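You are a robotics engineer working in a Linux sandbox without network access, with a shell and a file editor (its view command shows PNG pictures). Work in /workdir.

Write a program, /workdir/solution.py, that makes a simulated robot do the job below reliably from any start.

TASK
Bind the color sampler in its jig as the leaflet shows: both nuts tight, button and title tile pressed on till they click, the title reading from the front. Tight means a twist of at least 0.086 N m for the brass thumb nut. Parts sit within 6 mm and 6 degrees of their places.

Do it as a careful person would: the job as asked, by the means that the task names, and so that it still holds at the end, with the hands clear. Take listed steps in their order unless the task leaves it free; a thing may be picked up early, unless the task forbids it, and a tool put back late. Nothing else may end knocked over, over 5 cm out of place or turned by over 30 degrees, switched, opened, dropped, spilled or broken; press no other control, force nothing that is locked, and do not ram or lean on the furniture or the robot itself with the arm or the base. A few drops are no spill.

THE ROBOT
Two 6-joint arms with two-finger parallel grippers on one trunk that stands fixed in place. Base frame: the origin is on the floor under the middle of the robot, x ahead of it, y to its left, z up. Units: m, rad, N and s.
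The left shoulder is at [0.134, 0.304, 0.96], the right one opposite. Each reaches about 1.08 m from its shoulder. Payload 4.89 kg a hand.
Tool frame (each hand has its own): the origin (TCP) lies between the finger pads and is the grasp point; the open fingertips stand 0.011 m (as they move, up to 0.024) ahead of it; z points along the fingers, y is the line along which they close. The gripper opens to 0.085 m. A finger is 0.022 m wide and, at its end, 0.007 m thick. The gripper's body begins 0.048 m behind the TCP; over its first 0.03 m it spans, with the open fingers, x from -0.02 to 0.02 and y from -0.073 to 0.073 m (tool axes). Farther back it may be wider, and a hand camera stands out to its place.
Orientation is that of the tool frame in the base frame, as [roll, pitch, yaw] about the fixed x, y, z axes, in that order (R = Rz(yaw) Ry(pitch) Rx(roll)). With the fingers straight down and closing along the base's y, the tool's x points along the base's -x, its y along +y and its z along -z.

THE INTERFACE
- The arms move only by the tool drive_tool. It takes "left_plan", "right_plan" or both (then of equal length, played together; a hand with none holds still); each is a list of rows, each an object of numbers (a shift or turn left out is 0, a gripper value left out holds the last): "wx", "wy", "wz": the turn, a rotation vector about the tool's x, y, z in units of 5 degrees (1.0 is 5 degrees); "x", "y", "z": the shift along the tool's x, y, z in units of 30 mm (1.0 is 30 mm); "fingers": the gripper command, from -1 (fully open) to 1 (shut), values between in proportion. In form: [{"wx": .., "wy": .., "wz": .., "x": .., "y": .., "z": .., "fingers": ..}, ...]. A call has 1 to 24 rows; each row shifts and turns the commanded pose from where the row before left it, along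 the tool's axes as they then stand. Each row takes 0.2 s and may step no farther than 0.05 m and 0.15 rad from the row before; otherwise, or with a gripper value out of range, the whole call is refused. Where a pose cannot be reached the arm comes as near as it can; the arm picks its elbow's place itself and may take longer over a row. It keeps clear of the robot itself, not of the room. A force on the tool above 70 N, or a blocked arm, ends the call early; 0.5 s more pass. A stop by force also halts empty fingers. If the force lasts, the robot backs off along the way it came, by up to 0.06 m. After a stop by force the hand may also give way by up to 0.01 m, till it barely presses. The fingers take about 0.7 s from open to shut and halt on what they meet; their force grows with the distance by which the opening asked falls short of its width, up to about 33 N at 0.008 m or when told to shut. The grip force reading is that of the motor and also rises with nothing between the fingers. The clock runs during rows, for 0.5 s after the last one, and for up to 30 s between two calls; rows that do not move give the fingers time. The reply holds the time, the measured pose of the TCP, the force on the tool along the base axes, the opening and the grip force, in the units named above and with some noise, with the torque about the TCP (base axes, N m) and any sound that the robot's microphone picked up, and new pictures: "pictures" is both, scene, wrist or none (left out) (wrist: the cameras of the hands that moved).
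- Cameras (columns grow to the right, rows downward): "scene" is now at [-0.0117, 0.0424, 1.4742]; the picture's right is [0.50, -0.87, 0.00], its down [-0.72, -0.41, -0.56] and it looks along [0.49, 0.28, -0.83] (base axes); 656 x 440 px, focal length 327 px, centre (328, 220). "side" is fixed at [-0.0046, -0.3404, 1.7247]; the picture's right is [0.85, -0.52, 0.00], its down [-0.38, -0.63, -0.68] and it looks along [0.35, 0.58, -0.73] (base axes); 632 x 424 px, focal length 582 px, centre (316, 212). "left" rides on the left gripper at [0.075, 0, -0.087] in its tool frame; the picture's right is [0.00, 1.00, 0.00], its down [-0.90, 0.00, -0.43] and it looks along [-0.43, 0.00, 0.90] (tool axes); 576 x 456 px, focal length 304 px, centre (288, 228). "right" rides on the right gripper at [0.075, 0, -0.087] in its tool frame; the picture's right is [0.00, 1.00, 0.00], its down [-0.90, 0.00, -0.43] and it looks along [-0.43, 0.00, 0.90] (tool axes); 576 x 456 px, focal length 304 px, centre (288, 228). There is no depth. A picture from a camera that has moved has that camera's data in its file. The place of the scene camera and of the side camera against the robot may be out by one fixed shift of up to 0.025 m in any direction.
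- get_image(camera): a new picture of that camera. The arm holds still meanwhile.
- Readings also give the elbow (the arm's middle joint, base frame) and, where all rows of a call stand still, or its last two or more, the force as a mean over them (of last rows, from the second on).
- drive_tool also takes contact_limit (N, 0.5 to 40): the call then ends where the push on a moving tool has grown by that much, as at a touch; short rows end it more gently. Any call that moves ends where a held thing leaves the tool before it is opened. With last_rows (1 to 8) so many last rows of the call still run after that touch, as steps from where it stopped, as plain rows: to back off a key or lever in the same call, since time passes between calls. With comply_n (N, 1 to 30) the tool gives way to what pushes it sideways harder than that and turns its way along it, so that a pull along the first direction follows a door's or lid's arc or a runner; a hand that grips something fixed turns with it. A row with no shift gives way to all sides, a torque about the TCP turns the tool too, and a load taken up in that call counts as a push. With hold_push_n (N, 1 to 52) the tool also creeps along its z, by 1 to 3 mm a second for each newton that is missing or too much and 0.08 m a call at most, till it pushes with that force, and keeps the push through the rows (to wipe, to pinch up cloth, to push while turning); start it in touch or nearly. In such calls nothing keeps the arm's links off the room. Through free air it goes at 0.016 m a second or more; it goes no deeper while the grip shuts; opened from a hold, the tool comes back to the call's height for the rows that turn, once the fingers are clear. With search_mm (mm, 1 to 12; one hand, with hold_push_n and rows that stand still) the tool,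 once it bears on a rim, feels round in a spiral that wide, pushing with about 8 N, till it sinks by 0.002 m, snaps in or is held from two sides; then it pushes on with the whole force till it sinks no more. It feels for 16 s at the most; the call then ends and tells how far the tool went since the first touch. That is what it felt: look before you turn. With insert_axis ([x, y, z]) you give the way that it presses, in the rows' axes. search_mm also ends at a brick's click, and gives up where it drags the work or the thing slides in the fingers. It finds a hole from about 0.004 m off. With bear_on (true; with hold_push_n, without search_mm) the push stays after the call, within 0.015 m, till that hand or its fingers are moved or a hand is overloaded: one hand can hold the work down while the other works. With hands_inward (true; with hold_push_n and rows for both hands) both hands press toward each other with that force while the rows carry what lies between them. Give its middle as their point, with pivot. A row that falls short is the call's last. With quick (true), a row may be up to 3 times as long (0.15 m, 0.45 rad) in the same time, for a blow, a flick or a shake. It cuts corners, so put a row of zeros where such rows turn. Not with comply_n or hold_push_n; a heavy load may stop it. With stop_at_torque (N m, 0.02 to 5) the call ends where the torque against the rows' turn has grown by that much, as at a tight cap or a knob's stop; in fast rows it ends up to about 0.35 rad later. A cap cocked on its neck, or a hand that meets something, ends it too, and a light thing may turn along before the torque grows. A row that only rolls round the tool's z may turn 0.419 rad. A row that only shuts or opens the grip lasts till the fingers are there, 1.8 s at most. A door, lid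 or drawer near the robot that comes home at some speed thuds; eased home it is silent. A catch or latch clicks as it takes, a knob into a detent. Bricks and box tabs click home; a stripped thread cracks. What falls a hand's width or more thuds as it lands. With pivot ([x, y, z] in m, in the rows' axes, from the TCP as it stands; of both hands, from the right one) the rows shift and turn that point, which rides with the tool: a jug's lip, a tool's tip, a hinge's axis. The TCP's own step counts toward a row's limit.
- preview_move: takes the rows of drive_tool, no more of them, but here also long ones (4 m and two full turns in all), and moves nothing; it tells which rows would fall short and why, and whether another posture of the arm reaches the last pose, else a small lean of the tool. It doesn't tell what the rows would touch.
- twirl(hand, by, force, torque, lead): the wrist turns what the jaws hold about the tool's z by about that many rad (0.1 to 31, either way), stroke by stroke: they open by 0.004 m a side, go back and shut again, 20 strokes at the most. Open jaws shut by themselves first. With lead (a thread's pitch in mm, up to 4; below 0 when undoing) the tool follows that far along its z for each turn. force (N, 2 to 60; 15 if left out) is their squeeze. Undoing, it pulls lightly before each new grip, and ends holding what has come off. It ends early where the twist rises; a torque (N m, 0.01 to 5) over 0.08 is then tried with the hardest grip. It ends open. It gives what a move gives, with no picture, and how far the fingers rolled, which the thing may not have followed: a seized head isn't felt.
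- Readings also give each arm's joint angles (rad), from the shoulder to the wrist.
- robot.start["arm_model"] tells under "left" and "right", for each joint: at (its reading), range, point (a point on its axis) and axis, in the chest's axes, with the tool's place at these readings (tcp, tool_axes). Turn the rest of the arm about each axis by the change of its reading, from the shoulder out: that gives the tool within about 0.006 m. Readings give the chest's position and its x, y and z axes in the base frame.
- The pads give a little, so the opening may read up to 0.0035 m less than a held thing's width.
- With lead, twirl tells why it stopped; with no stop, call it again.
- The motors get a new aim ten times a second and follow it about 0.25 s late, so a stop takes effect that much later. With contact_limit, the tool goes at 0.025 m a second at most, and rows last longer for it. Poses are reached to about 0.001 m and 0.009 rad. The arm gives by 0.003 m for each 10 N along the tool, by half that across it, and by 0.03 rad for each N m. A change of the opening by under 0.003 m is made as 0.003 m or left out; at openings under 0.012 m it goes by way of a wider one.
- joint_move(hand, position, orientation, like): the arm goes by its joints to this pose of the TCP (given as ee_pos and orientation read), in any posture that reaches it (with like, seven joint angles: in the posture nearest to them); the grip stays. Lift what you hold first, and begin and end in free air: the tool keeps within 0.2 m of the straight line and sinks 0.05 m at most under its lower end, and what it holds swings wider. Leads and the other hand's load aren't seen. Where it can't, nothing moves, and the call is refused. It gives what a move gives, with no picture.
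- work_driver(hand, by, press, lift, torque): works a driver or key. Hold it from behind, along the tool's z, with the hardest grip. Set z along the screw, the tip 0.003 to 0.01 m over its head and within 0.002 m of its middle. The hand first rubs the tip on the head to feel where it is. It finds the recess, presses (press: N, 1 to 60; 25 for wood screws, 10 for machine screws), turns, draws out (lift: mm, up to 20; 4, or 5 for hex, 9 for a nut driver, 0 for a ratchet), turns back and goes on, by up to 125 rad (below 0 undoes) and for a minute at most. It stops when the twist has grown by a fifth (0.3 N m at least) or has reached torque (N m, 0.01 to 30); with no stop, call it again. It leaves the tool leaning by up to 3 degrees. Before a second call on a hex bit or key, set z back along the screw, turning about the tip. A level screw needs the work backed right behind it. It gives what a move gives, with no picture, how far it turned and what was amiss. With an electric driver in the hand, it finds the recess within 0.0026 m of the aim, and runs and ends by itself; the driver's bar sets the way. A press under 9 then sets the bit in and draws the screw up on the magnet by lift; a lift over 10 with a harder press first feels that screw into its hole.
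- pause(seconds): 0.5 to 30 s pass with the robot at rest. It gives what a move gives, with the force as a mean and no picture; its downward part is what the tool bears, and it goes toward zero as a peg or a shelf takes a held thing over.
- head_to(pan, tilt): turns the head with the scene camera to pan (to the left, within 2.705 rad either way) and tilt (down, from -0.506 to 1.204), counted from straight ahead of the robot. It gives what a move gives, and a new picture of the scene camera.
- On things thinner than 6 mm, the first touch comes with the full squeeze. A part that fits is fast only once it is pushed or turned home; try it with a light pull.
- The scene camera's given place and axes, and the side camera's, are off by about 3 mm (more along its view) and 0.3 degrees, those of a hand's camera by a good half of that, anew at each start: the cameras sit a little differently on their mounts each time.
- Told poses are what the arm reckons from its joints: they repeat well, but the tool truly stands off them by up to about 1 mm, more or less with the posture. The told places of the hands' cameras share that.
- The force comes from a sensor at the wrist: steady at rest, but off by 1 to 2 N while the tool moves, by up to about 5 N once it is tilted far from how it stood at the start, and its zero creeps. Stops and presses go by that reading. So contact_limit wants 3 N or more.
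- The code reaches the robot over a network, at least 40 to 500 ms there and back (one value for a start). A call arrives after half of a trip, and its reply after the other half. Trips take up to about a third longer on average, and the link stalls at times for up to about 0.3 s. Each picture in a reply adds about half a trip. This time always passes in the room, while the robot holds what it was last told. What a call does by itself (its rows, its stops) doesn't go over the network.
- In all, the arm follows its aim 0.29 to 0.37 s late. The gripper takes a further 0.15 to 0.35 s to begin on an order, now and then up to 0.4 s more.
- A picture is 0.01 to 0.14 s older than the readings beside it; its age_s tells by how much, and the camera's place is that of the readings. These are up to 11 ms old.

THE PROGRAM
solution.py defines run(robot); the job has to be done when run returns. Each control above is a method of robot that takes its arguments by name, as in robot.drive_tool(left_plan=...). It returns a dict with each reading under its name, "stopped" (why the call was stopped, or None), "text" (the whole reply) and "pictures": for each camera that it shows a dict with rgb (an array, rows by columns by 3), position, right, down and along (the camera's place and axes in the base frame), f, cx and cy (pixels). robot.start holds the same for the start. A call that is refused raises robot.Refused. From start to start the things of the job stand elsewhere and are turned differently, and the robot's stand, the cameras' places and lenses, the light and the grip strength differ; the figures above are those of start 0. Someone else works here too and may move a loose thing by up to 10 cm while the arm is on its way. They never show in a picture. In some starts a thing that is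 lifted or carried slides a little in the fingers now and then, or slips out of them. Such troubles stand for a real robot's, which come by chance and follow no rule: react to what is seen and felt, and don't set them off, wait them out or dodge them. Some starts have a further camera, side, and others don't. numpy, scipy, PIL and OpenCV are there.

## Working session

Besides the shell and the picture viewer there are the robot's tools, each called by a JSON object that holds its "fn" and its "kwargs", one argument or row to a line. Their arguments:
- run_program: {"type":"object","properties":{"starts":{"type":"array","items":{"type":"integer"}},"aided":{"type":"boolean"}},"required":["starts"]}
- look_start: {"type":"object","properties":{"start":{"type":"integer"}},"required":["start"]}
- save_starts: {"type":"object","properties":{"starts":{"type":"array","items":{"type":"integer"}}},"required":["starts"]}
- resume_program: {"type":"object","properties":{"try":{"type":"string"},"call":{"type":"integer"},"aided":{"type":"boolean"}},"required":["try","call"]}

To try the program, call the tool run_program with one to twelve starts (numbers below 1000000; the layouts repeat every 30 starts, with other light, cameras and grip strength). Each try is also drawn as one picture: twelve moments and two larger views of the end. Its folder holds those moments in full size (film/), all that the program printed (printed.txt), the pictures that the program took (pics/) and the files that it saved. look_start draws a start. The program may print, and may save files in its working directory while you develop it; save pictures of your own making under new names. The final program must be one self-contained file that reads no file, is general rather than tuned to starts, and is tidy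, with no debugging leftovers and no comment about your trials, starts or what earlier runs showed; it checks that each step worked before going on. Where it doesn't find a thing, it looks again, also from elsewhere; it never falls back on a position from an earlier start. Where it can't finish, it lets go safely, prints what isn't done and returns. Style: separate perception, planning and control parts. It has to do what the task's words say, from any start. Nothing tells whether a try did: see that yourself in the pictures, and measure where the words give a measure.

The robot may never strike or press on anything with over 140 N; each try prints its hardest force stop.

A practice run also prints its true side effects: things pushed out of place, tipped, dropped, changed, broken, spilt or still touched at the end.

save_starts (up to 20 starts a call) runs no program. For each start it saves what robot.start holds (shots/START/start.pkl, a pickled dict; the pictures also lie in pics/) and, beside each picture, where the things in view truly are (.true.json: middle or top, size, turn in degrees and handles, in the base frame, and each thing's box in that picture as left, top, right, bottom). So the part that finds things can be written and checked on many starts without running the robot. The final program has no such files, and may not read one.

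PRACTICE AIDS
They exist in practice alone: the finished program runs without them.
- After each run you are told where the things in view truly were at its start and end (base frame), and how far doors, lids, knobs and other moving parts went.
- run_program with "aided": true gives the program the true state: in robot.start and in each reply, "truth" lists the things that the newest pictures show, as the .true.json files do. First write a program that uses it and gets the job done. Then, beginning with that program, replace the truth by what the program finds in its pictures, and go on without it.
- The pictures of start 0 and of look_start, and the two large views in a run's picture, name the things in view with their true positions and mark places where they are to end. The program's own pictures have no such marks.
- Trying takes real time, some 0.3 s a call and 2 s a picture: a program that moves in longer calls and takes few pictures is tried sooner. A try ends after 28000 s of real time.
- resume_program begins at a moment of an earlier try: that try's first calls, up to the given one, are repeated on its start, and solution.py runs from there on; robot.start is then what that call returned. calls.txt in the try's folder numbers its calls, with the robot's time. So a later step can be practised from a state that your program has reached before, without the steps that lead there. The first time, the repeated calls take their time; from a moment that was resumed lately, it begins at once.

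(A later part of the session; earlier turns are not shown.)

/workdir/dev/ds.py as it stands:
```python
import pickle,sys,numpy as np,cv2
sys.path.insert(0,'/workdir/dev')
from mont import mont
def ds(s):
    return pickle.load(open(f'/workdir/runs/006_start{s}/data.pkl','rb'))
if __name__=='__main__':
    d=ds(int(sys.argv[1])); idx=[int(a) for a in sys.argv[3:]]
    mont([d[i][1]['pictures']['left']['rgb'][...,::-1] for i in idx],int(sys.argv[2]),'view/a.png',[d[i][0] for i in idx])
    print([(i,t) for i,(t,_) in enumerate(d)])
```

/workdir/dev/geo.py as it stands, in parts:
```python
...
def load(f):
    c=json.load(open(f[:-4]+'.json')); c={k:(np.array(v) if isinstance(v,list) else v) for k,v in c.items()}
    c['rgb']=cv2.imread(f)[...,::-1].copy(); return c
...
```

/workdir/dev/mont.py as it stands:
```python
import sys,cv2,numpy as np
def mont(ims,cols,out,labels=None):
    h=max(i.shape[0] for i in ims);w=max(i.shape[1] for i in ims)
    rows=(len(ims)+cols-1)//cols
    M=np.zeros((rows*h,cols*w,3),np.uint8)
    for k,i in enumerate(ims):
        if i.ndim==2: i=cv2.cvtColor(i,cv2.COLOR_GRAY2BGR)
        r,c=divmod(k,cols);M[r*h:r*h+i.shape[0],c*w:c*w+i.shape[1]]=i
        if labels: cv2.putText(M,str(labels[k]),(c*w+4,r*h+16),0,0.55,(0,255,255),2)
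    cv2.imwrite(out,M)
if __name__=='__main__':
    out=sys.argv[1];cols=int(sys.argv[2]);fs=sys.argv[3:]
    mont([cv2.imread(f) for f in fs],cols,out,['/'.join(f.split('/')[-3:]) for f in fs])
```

```bash
cd /workdir && python3 - <<'E'
import sys; sys.path.insert(0,'dev')
from ds import *
d=ds(40)
print([(i,t) for i,(t,_) in enumerate(d)])
print(d[1][1].keys()); print(d[1][1]['text'][:1500])
for t in d[0][1]['truth']: print(t)
print(d[0][1]['pictures'].keys())
E
cat runs/014_start0/log.txt | cut -c1-260 | tail -40; cat runs/013_start0/log.txt | cut -c1-260 | tail -70
```

```text
[(0, 'start'), (1, 'sl'), (2, 'sr'), (3, 'c0'), (4, 'c1'), (5, 'c2'), (6, 'p0'), (7, 'p1'), (8, 'red painted leaf'), (9, 'yellow painted leaf'), (10, 'blue painted leaf'), (11, 'brass thumb nut'), (12, 'cream spacer strip'), (13, 'brass thumb nut'), (14, 'cream spacer strip'), (15, 'teal button'), (16, 'title tile'), (17, 'black front cover'), (18, 'orange painted leaf'), (19, 'green painted leaf')]
dict_keys(['stopped', 'text', 'taken', 'truth', 'pictures', 'reading'])
taken
{'name': 'blue painted leaf', 'centre': [0.477, 0.602, 0.757], 'size': [0.16, 0.058, 0.006], 'yaw': -83.0, 'tilt': 0, 'foot_top_z': [0.754, 0.76]}
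{'name': 'cream spacer strip', 'centre': [0.359, 0.434, 0.755], 'size': [0.024, 0.058, 0.003], 'yaw': -93.0, 'tilt': 0, 'foot_top_z': [0.754, 0.757]}
{'name': 'green painted leaf', 'centre': [0.332, 0.012, 0.757], 'size': [0.16, 0.058, 0.006], 'yaw': -84.0, 'tilt': 0, 'foot_top_z': [0.754, 0.76]}
{'name': 'cream spacer strip', 'centre': [0.358, 0.367, 0.755], 'size': [0.024, 0.058, 0.003], 'yaw': -89.0, 'tilt': 0, 'foot_top_z': [0.754, 0.757]}
{'name': 'yellow painted leaf', 'centre': [0.352, 0.603, 0.757], 'size': [0.16, 0.058, 0.006], 'yaw': -85.0, 'tilt': 0, 'foot_top_z': [0.754, 0.76]}
{'name': 'cream spacer strip', 'centre': [0.362, 0.326, 0.755], 'size': [0.024, 0.058, 0.003], 'yaw': -87.0, 'tilt': 0, 'foot_top_z': [0.754, 0.757]}
{'name': 'orange painted leaf', 'centre': [0.434, 0.013, 0.757], 'size': [0.16, 0.058, 0.006], 'yaw': -91.0, 'tilt': 0, 'foot_top_z': [0.754, 0.76]}
{'name': 'cream spacer strip', 'centre': [0.367, 0.251, 0.755], 'size': [0.024, 0.058, 0.003], 'yaw': -92.0, 'tilt': 0, 'foot_top_z': [0.754, 0.757]}
{'name': 'red painted leaf', 'centre': [0.602, 0.63, 0.754], 'size': [0.16, 0.058, 0.006], 'yaw': -72.0, 'tilt': 12, 'foot_top_z': [0.74, 0.767]}
{'name': 'cream spacer strip', 'centre': [0.36, 0.205, 0.755], 'size': [0.024, 0.058, 0.003], 'yaw': -90.0, 'tilt': 0, 'foot_top_z': [0.754, 0.757]}
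{'name': 'black front cover', 'centre': [0.545, 0.03, 0.758], 'size': [0.16, 0.058, 0.009], 'yaw': -90.0, 'tilt': 0, 'foot_top_z': [0.754, 0.763]}
{'name': 'brass thumb nut', 'centre': [0.389, 0.474, 0.745], 'size': [0.014, 0.014, 0.011], 'yaw': -109.0, 'tilt': 0, 'foot_top_z': [0.74, 0.751]}
{'name': 'brass thumb nut', 'centre': [0.419, 0.433, 0.745], 'size': [0.014, 0.014, 0.011], 'yaw': -85.0, 'tilt': 0, 'foot_top_z': [0.74, 0.751]}
{'name': 'title tile', 'centre': [0.407, 0.144, 0.744], 'size': [0.046, 0.032, 0.008], 'yaw': -60.0, 'tilt': 0, 'foot_top_z': [0.74, 0.748]}
{'name': 'teal button', 'centre': [0.473, 0.145, 0.745], 'size': [0.022, 0.022, 0.01], 'yaw': -84.0, 'tilt': 0, 'foot_top_z': [0.74, 0.749]}
{'name': 'green sample album', 'centre': [0.539, -0.329, 1.122], 'size': [0.043, 0.208, 0.271], 'yaw': -90.0, 'tilt': 0, 'foot_top_z': [0.987, 1.258]}
dict_keys(['scene', 'left'])
    t647.7 <[470.06 437.32 820.85] h89.90 lean[-0.4   0.09]> F [ 0.4 -0.1 -0.1] [0.02, 0.08, -0.02] w 0.0245 0.0 
  drive n1 <[470.06 437.32 819.7 ] h90.00 lean[ 0. -0.]> 
    t648.9 <[470.26 437.32 819.85] h89.90 lean[-0.4   0.09]> F [ 0.4 -0.2  0.3] [0.03, 0.07, -0.02] w 0.0245 0.0 
   miss [ 0.0774 -3.5418 -0.    ]
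  drive n7 <[470.34 433.78 819.85] h90.00 lean[ 0. -0.]> 
    t651.3 <[470.96 434.32 819.95] h89.90 lean[-0.4   0.09]> F [ 0.3  0.4 -0.4] [-0.06, 0.07, -0.01] w 0.0245 0.0 
   miss [-0.6226 -0.5418 -0.    ]
  drive n7 <[470.34 433.78 819.95] h90.00 lean[ 0. -0.]> 
    t653.8 <[469.96 433.72 819.75] h89.90 lean[-0.4   0.09]> F [-0.2  0.1 -0.2] [-0.03, 0.01, -0.02] w 0.0245 0.0 
   miss [ 0.3774  0.0582 -0.    ]
  view 5
[([0.551, 0.414, 0.745], -12.0, 0), ([0.471, 0.433, 0.797], -88.0, 0)]
twirl
    t715.3 <[470.86 433.02 818.45] h49.78 lean[-0.23  1.14]> F [-0.6  0.1  0.1] [-0.03, -0.06, -0.02] w 0.0225 0.0  fingers rolled: 16.406 strokes: 6
  view 6
[([0.551, 0.414, 0.745], -12.0, 0), ([0.471, 0.433, 0.795], 53.0, 0)]
twirl
    t777.2 <[470.06 433.02 816.45] h49.79 lean[0.26 1.1 ]> F [-0.5 -0.1  0.2] [0.0, -0.07, -0.01] w 0.0225 0.0  fingers rolled: 15.708 strokes: 6
  view 7
[([0.551, 0.414, 0.745], -12.0, 0), ([0.471, 0.433, 0.793], -108.0, 0)]
twirl
    t802.0 <[470.06 432.62 816.25] h57.92 lean[0.43 1.12]> F [-1.3 -0.4  0.7] [0.04, -0.18, -0.02] w 0.0215 0.0  fingers rolled: 3.002 strokes: 3
  view 8
[([0.551, 0.414, 0.745], -12.0, 0), ([0.471, 0.433, 0.792], 80.0, 0)]
twirl
    t835.3 <[470.56 433.12 816.25] h81.59 lean[0.73 1.03]> F [-0.5 -0.1  0. ] [0.01, -0.05, 0.01] w 0.0215 0.0 the twist at the wrist rose to the torque asked for fingers rolled: 2.304 strokes: 4 stopped: the twist at the wrist rose to the torque asked for
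  view 9
[([0.551, 0.414, 0.745], -12.0, 0), ([0.471, 0.433, 0.792], -117.0, 0)]
  drive n1 <[470.56 433.12 850.  ] h81.59 lean[0.73 1.03]> 
    t837.7 <[470.56 432.82 850.15] h81.59 lean[0.73 1.03]> F [-0.7  0.3 -0.4] [-0.05, -0.09, -0.02] w 0.0245 0.0 
  drive n2 <[489.3 365.6 842. ] h90.00 lean[ 0. -0.]> 
    t839.4 <[489.16 365.42 841.85] h90.07 lean[-0.    0.09]> F [-0.1  0.2  0. ] [-0.03, 0.0, -0.01] w 0.0245 0.1 
  drive n2 <[489.16 365.42 841.85] h90.00 lean[ 0. -0.]> 
    t840.9 <[489.16 365.32 841.95] h90.07 lean[-0.11  0.03]> F [-0.1  0.   0. ] [-0.01, 0.0, 0.0] w 0.0245 0.1 
  view 10
  drive n3 <[489.3 445.6 837. ] h90.00 lean[ 0. -0.]> 
    t843.1 <[488.86 446.22 836.95] h90.07 lean[-0.23 -0.02]> F [-0.1 -1.   0.6] [0.13, 0.0, -0.01] w 0.0245 0.1 
  drive n2 <[488.86 446.22 836.95] h90.00 lean[ 0. -0.]> 
    t844.6 <[488.86 445.92 836.95] h90.07 lean[-0.11 -0.02]> F [-0.3 -0.8  0.5] [0.11, -0.03, -0.01] w 0.0245 0.1 
  view 11
  drive n8 <[490.76 306.32 813.95] h90.02 lean[0.17 0.49]> {'hold_push_n': 18}
    t662.7 <[490.66 306.12 813.45] h89.72 lean[-0.11  0.21]> F [-0.7  0.4 17.6] [0.11, -0.04, 0.02] w 0.022 32.8 
GAP -1.7835691753410599
  drive n8 <[490.66 306.12 813.45] h90.02 lean[0.17 0.49]> {'hold_push_n': 24}
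    t665.3 <[491.16 306.52 813.05] h89.78 lean[-0.23  0.09]> F [-1.  -1.1 23.5] [0.08, -0.02, 0.03] w 0.022 32.6 
GAP -2.1853200325243627
  drive n8 <[491.16 306.52 813.05] h90.02 lean[0.17 0.49]> {'hold_push_n': 30}
    t667.9 <[491.66 306.42 812.55] h89.67 lean[-0.12 -0.09]> F [-0.8  0.3 28.8] [0.08, -0.07, 0.01] w 0.022 33.0 
GAP -2.6831920333519887
  view 6
[([0.493, 0.307, 0.789], 167.0, 1, [0.784, 0.794])]
  drive n4 <[491.66 306.42 812.55] h90.02 lean[0.17 0.49]> 
    t671.7 <[491.46 306.32 813.45] h89.67 lean[-0.17 -0.09]> F [-0.2 -0.5  0.4] [0.04, -0.03, -0.02] w 0.0315 0.0 
  drive n1 <[491.46 306.32 850.  ] h90.02 lean[0.17 0.49]> 
    t673.0 <[489.46 306.82 837.85] h89.73 lean[0.   0.49]> F [-0.2 -0.1 -0.2] [0.01, -0.02, 0.0] w 0.0315 0.0 
  view 7
[([0.492, 0.307, 0.792], 167.0, 0, [0.787, 0.796])]
  drive n4 <[489.46 306.82 837.85] h90.02 lean[0.17 0.49]> 
    t675.8 <[489.46 306.82 837.75] h89.73 lean[0.   0.61]> F [ 0.  -0.4 -0.3] [0.05, 0.0, -0.02] w 0.0465 0.0 
  drive n6 <[423.33 151.91 833.  ] h74.00 lean[ 0. -0.]> 
    t678.1 <[422.36 151.92 833.45] h74.03 lean[-0.03 -0.09]> F [-0.5  0.2  0. ] [-0.04, -0.06, 0.0] w 0.0465 0.0 
  drive n2 <[422.36 151.92 833.45] h74.00 lean[ 0. -0.]> 
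    t679.5 <[423.06 151.12 833.65] h74.08 lean[-0.19 -0.04]> F [-0.5  0.2  0.1] [-0.02, -0.05, -0.01] w 0.0465 0.0 
  view 8
tile Fit(pose=<[443.43 224.82 746.91] h74.22 lean[0. 0.]>, support=1.0, count=102)
  drive n4 <[443.43 224.82 779.4 ] h74.22 lean[ 0. -0.]> 
    t682.0 <[443.76 224.82 779.75] h74.08 lean[-0.19 -0.04]> F [-0.4 -0.7  0.4] [0.1, -0.04, -0.03] w 0.0467 0.0 
   miss [-0.3296  0.0021 -0.    ]
  drive n5 <[443.76 224.82 767.4 ] h74.22 lean[ 0. -0.]> {'contact_limit': 5}
    t684.0 <[444.36 224.62 767.55] h74.08 lean[-0.22 -0.15]> F [-0.9 -0.5  0.3] [0.05, -0.1, -0.01] w 0.0465 0.1 
  drive n4 <[444.36 224.62 767.55] h74.22 lean[ 0. -0.]> 
    t686.3 <[444.36 224.62 767.35] h74.08 lean[-0.22 -0.15]> F [-0.3 -0.8  0.7] [0.1, -0.02, -0.01] w 0.032 33.1 
held <[ 0.   -1.02 20.43] h-0.14 lean[0.21 0.17]>
  drive n11 <[490.72 365.53 824.12] h89.97 lean[-0.17 -0.21]> 
    t689.5 <[490.16 366.22 822.85] h89.78 lean[-0.4  -0.26]> F [-0.4 -0.4  0.1] [0.04, -0.04, -0.02] w 0.032 32.8 
  drive n2 <[490.16 366.22 822.85] h89.97 lean[-0.17 -0.21]> 
    t690.9 <[490.16 366.12 822.65] h89.78 lean[-0.4  -0.26]> F [-0.2  0.   0.1] [0.0, 0.0, -0.02] w 0.032 32.6 
  view 9
inhand Fit(pose=<[489.21 365.24 802.  ] h89.83 lean[-0.28 -0.09]>, support=0.7901234567901234, count=81) <[-0.92 -1.57 20.5 ] h0.04 lean[0.21 0.17]>
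  drive n1 <[491.26 366.45 824.19] h90.15 lean[-0.17 -0.21]> 
    t692.9 <[491.06 366.32 823.85] h89.78 lean[-0.4  -0.26]> F [-0.4 -0.3  0.3] [0.03, -0.04, -0.02] w 0.032 32.3 
   miss [ 0.1846  0.1977 -0.    ]
  drive n14 <[491.06 366.32 809.85] h90.15 lean[-0.17 -0.21]> {'contact_limit': 4}
    t696.3 <[491.46 366.42 814.95] h89.78 lean[-0.4 -0.2]> F [ 0.  -0.7  1.2] [0.09, 0.03, 0.01] w 0.032 32.6 stopped in row 13 (left hand): touch
GAP 0.7676638823082005
  view 10
[([0.492, 0.365, 0.792], -90.0, 1, [0.788, 0.796])]
  drive n8 <[491.46 366.42 814.95] h90.15 lean[-0.17 -0.21]> {'hold_push_n': 6}
    t699.5 <[491.66 366.42 814.55] h89.78 lean[-0.4 -0.2]> F [-0.8 -0.7  5.5] [0.1, 0.05, 0.02] w 0.032 32.7 
GAP 0.36766388230824454
  drive n8 <[491.66 366.42 814.55] h90.15 lean[-0.17 -0.21]> {'hold_push_n': 12}
    t702.2 <[491.86 366.02 813.95] h89.78 lean[-0.29 -0.38]> F [-0.9  0.1 12.5] [0.17, 0.11, 0.04] w 0.032 32.8 
GAP -0.23880503894035954
  drive n8 <[491.86 366.02 813.95] h90.15 lean[-0.17 -0.21]> {'hold_push_n': 18}
    t704.9 <[492.26 366.02 813.55] h89.90 lean[-0.29 -0.38]> F [-3.3 -1.  18. ] [0.18, 0.07, 0.08] w 0.032 32.9 
GAP -0.6388050389403155
  drive n8 <[492.26 366.02 813.55] h90.15 lean[-0.17 -0.21]> {'hold_push_n': 24}
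    t707.5 <[492.06 366.12 811.65] h89.90 lean[-0.4  -0.21]> F [-5.9 -0.4 25.6] [0.05, 0.15, 0.08] w 0.032 32.5  heard: snap
GAP -2.532336117691769
  drive n8 <[492.06 366.12 811.65] h90.15 lean[-0.17 -0.21]> {'hold_push_n': 30}
    t710.1 <[491.96 366.02 811.55] h89.90 lean[-0.29 -0.32]> F [-4.8  0.2 30. ] [0.11, 0.14, 0.09] w 0.032 32.5 
GAP -2.63736200713649
  view 11
[([0.493, 0.365, 0.79], -90.0, 0, [0.786, 0.794])]
  drive n4 <[491.96 366.02 811.55] h90.15 lean[-0.17 -0.21]> 
    t713.9 <[491.76 366.02 811.75] h89.78 lean[-0.4 -0.2]> F [-0.7 -0.3  0.2] [0.04, -0.07, 0.01] w 0.042 0.1 
  drive n1 <[491.76 366.02 850.  ] h90.15 lean[-0.17 -0.21]> 
    t715.1 <[491.76 366.12 838.95] h89.84 lean[-0.29 -0.32]> F [-0.4 -0.2 -0.2] [0.01, -0.03, 0.0] w 0.042 0.0 
  view 12
[([0.493, 0.365, 0.791], -90.0, 0, [0.786, 0.795])]
```

View /workdir/start0/pics/000_scene.png

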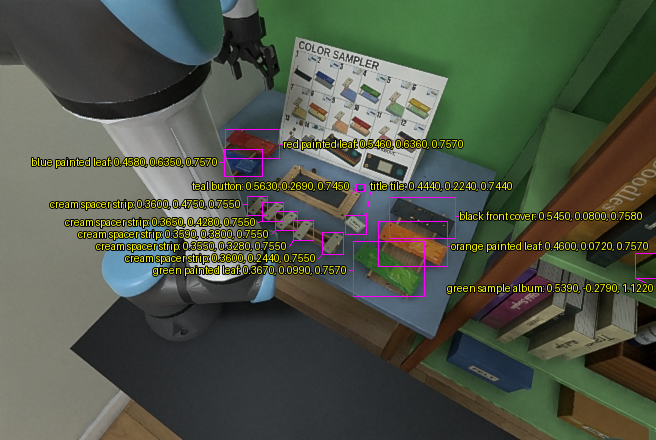

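```bash
cd /workdir && python3 - <<'E'
import sys; sys.path.insert(0,'dev')
from ds import *
ims=[];lab=[]
for s in (40,35,37):
    d=ds(s)
    for i in (1,2):
        ims.append(d[i][1]['pictures']['left']['rgb'][...,::-1]); lab.append(f'{s} {d[i][0]}')
mont(ims,2,'view/a.png',lab)
E
cat dev/mont.py
```

```text
import sys,cv2,numpy as np
def mont(ims,cols,out,labels=None):
    h=max(i.shape[0] for i in ims);w=max(i.shape[1] for i in ims)
    rows=(len(ims)+cols-1)//cols
    M=np.zeros((rows*h,cols*w,3),np.uint8)
    for k,i in enumerate(ims):
        if i.ndim==2: i=cv2.cvtColor(i,cv2.COLOR_GRAY2BGR)
        r,c=divmod(k,cols);M[r*h:r*h+i.shape[0],c*w:c*w+i.shape[1]]=i
        if labels: cv2.putText(M,str(labels[k]),(c*w+4,r*h+16),0,0.55,(0,255,255),2)
    cv2.imwrite(out,M)
if __name__=='__main__':
    out=sys.argv[1];cols=int(sys.argv[2]);fs=sys.argv[3:]
    mont([cv2.imread(f) for f in fs],cols,out,['/'.join(f.split('/')[-3:]) for f in fs])
```

View /workdir/view/a.png

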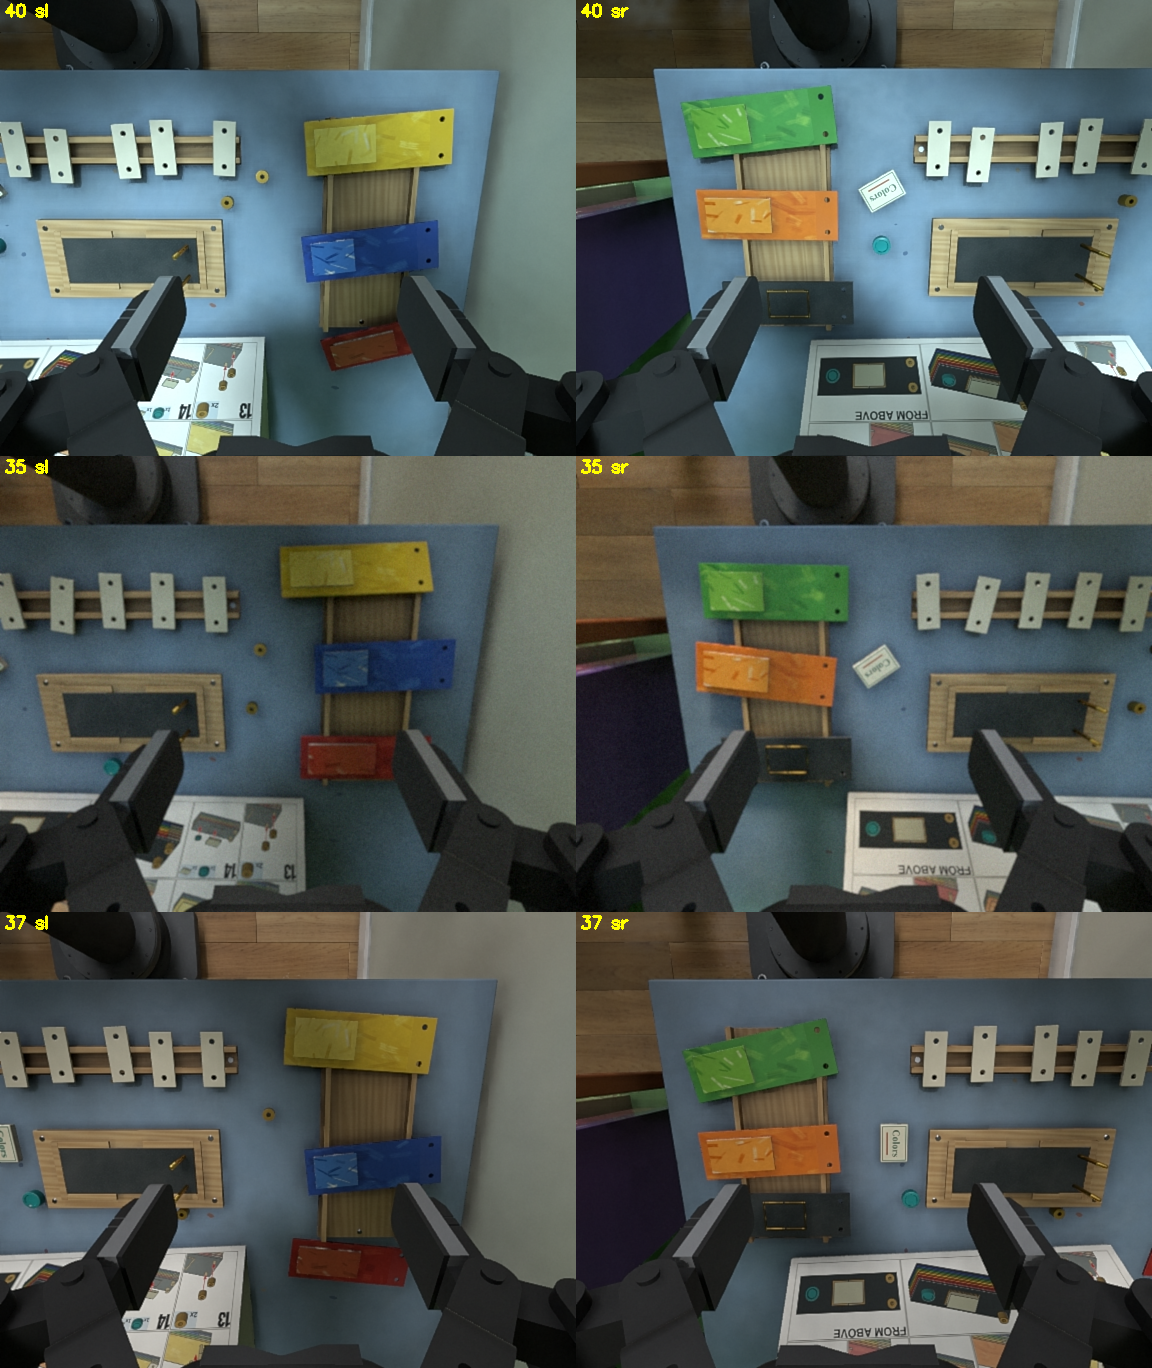

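```bash
cd /workdir && python3 - <<'E'
import sys; sys.path.insert(0,'dev')
from ds import *
ims=[];lab=[]
for s in (40,42,44,50,52,57):
    d=ds(s)
    for i,(t,r) in enumerate(d):
        if t=='black front cover':
            ims.append(r['pictures']['left']['rgb'][...,::-1]); lab.append(f'{s} {t}')
mont(ims,3,'view/a.png',lab)
import pickle
for s in range(30):
    st=pickle.load(open(f'shots/{s}/start.pkl','rb'))
    print(s,st['left_ee_pos'],st['left_orientation'],st['right_ee_pos'],list(st['pictures']))
E
```

```text
0 [0.5212, 0.5545, 1.0088] [3.142, 0.0, -3.14] [0.3639, -0.3929, 0.9642] ['scene', 'right', 'left', 'side']
1 [0.5441, 0.5686, 0.9837] [-3.14, 0.0, -3.14] [0.364, -0.3932, 0.9646] ['scene', 'right', 'left', 'side']
2 [0.4779, 0.5527, 1.0005] [-3.142, 0.0, -3.141] [0.3638, -0.3933, 0.9644] ['scene', 'right', 'left', 'side']
3 [0.4457, 0.5383, 1.0736] [3.141, 0.002, 3.141] [0.3638, -0.3928, 0.9645] ['scene', 'right', 'left', 'side']
4 [0.4878, 0.6309, 1.0442] [3.141, -0.002, 3.14] [0.3638, -0.393, 0.9644] ['scene', 'right', 'left', 'side']
5 [0.3976, 0.5105, 1.0792] [3.142, 0.0, 3.141] [0.3635, -0.3929, 0.9644] ['scene', 'right', 'left', 'side']
6 [0.4689, 0.6326, 1.0401] [3.14, 0.0, 3.138] [0.3638, -0.3928, 0.9643] ['scene', 'right', 'left', 'side']
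7 [0.4806, 0.5106, 1.0769] [3.141, 0.0, 3.141] [0.3644, -0.3934, 0.9642] ['scene', 'right', 'left', 'side']
8 [0.4085, 0.5007, 1.0834] [-3.14, 0.0, 3.138] [0.3638, -0.3928, 0.9636] ['scene', 'right', 'left', 'side']
9 [0.4064, 0.4621, 1.0814] [-3.141, 0.0, -3.141] [0.3641, -0.3929, 0.9646] ['scene', 'right', 'left', 'side']
10 [0.4151, 0.6277, 0.9913] [3.141, 0.0, 3.141] [0.3639, -0.3922, 0.9637] ['scene', 'right', 'left', 'side']
11 [0.3231, 0.4587, 1.0712] [-3.141, 0.0, 3.141] [0.3635, -0.3927, 0.9644] ['scene', 'right', 'left', 'side']
12 [0.3687, 0.5335, 1.0296] [-3.14, 0.0, 3.141] [0.364, -0.3927, 0.9642] ['scene', 'right', 'left', 'side']
13 [0.4135, 0.4974, 1.0377] [3.14, 0.0, 3.14] [0.3639, -0.3928, 0.9645] ['scene', 'right', 'left', 'side']
14 [0.5255, 0.5699, 1.0317] [-3.141, 0.0, -3.142] [0.3636, -0.3927, 0.964] ['scene', 'right', 'left', 'side']
15 [0.4091, 0.4764, 0.9927] [3.141, 0.0, 3.141] [0.364, -0.3932, 0.9649] ['scene', 'right', 'left', 'side']
16 [0.479, 0.496, 1.0617] [3.141, 0.002, 3.141] [0.3635, -0.3932, 0.9644] ['scene', 'right', 'left', 'side']
17 [0.3691, 0.4742, 1.0475] [-3.142, 0.0, -3.141] [0.3639, -0.3927, 0.9642] ['scene', 'right', 'left', 'side']
18 [0.4375, 0.5032, 1.023] [3.142, 0.0, 3.141] [0.3636, -0.3933, 0.9641] ['scene', 'right', 'left', 'side']
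19 [0.4129, 0.4898, 1.0034] [-3.14, 0.0, -3.14] [0.3736, -0.2019, 0.9643] ['scene', 'right', 'left', 'side']
20 [0.3977, 0.5257, 1.09] [-3.141, 0.002, -3.142] [0.3636, -0.3931, 0.9643] ['scene', 'right', 'left', 'side']
21 [0.4823, 0.6143, 1.0495] [3.14, 0.002, -3.141] [0.3637, -0.3927, 0.9641] ['scene', 'right', 'left', 'side']
22 [0.4799, 0.5196, 1.0713] [3.141, 0.0, -3.142] [0.3639, -0.3932, 0.9644] ['scene', 'right', 'left', 'side']
23 [0.4199, 0.4781, 0.9857] [-3.142, 0.0, -3.141] [0.3631, -0.393, 0.9637] ['scene', 'right', 'left', 'side']
24 [0.3528, 0.4913, 1.0556] [3.142, 0.0, 3.142] [0.364, -0.3932, 0.9646] ['scene', 'right', 'left', 'side']
25 [0.3961, 0.4572, 1.003] [-3.142, 0.0, -3.142] [0.3632, -0.3933, 0.9645] ['scene', 'right', 'left', 'side']
26 [0.4152, 0.4513, 1.0745] [3.141, 0.0, 3.142] [0.3639, -0.3927, 0.9645] ['scene', 'right', 'left', 'side']
27 [0.3989, 0.5975, 1.0608] [3.142, 0.002, -3.14] [0.3642, -0.3934, 0.9645] ['scene', 'right', 'left', 'side']
28 [0.5288, 0.6092, 0.9868] [3.141, 0.0, 3.14] [0.3637, -0.3928, 0.9644] ['scene', 'right', 'left', 'side']
29 [0.4869, 0.5413, 1.0857] [3.142, 0.0, 3.141] [0.3642, -0.3926, 0.9643] ['scene', 'right', 'left', 'side']
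```

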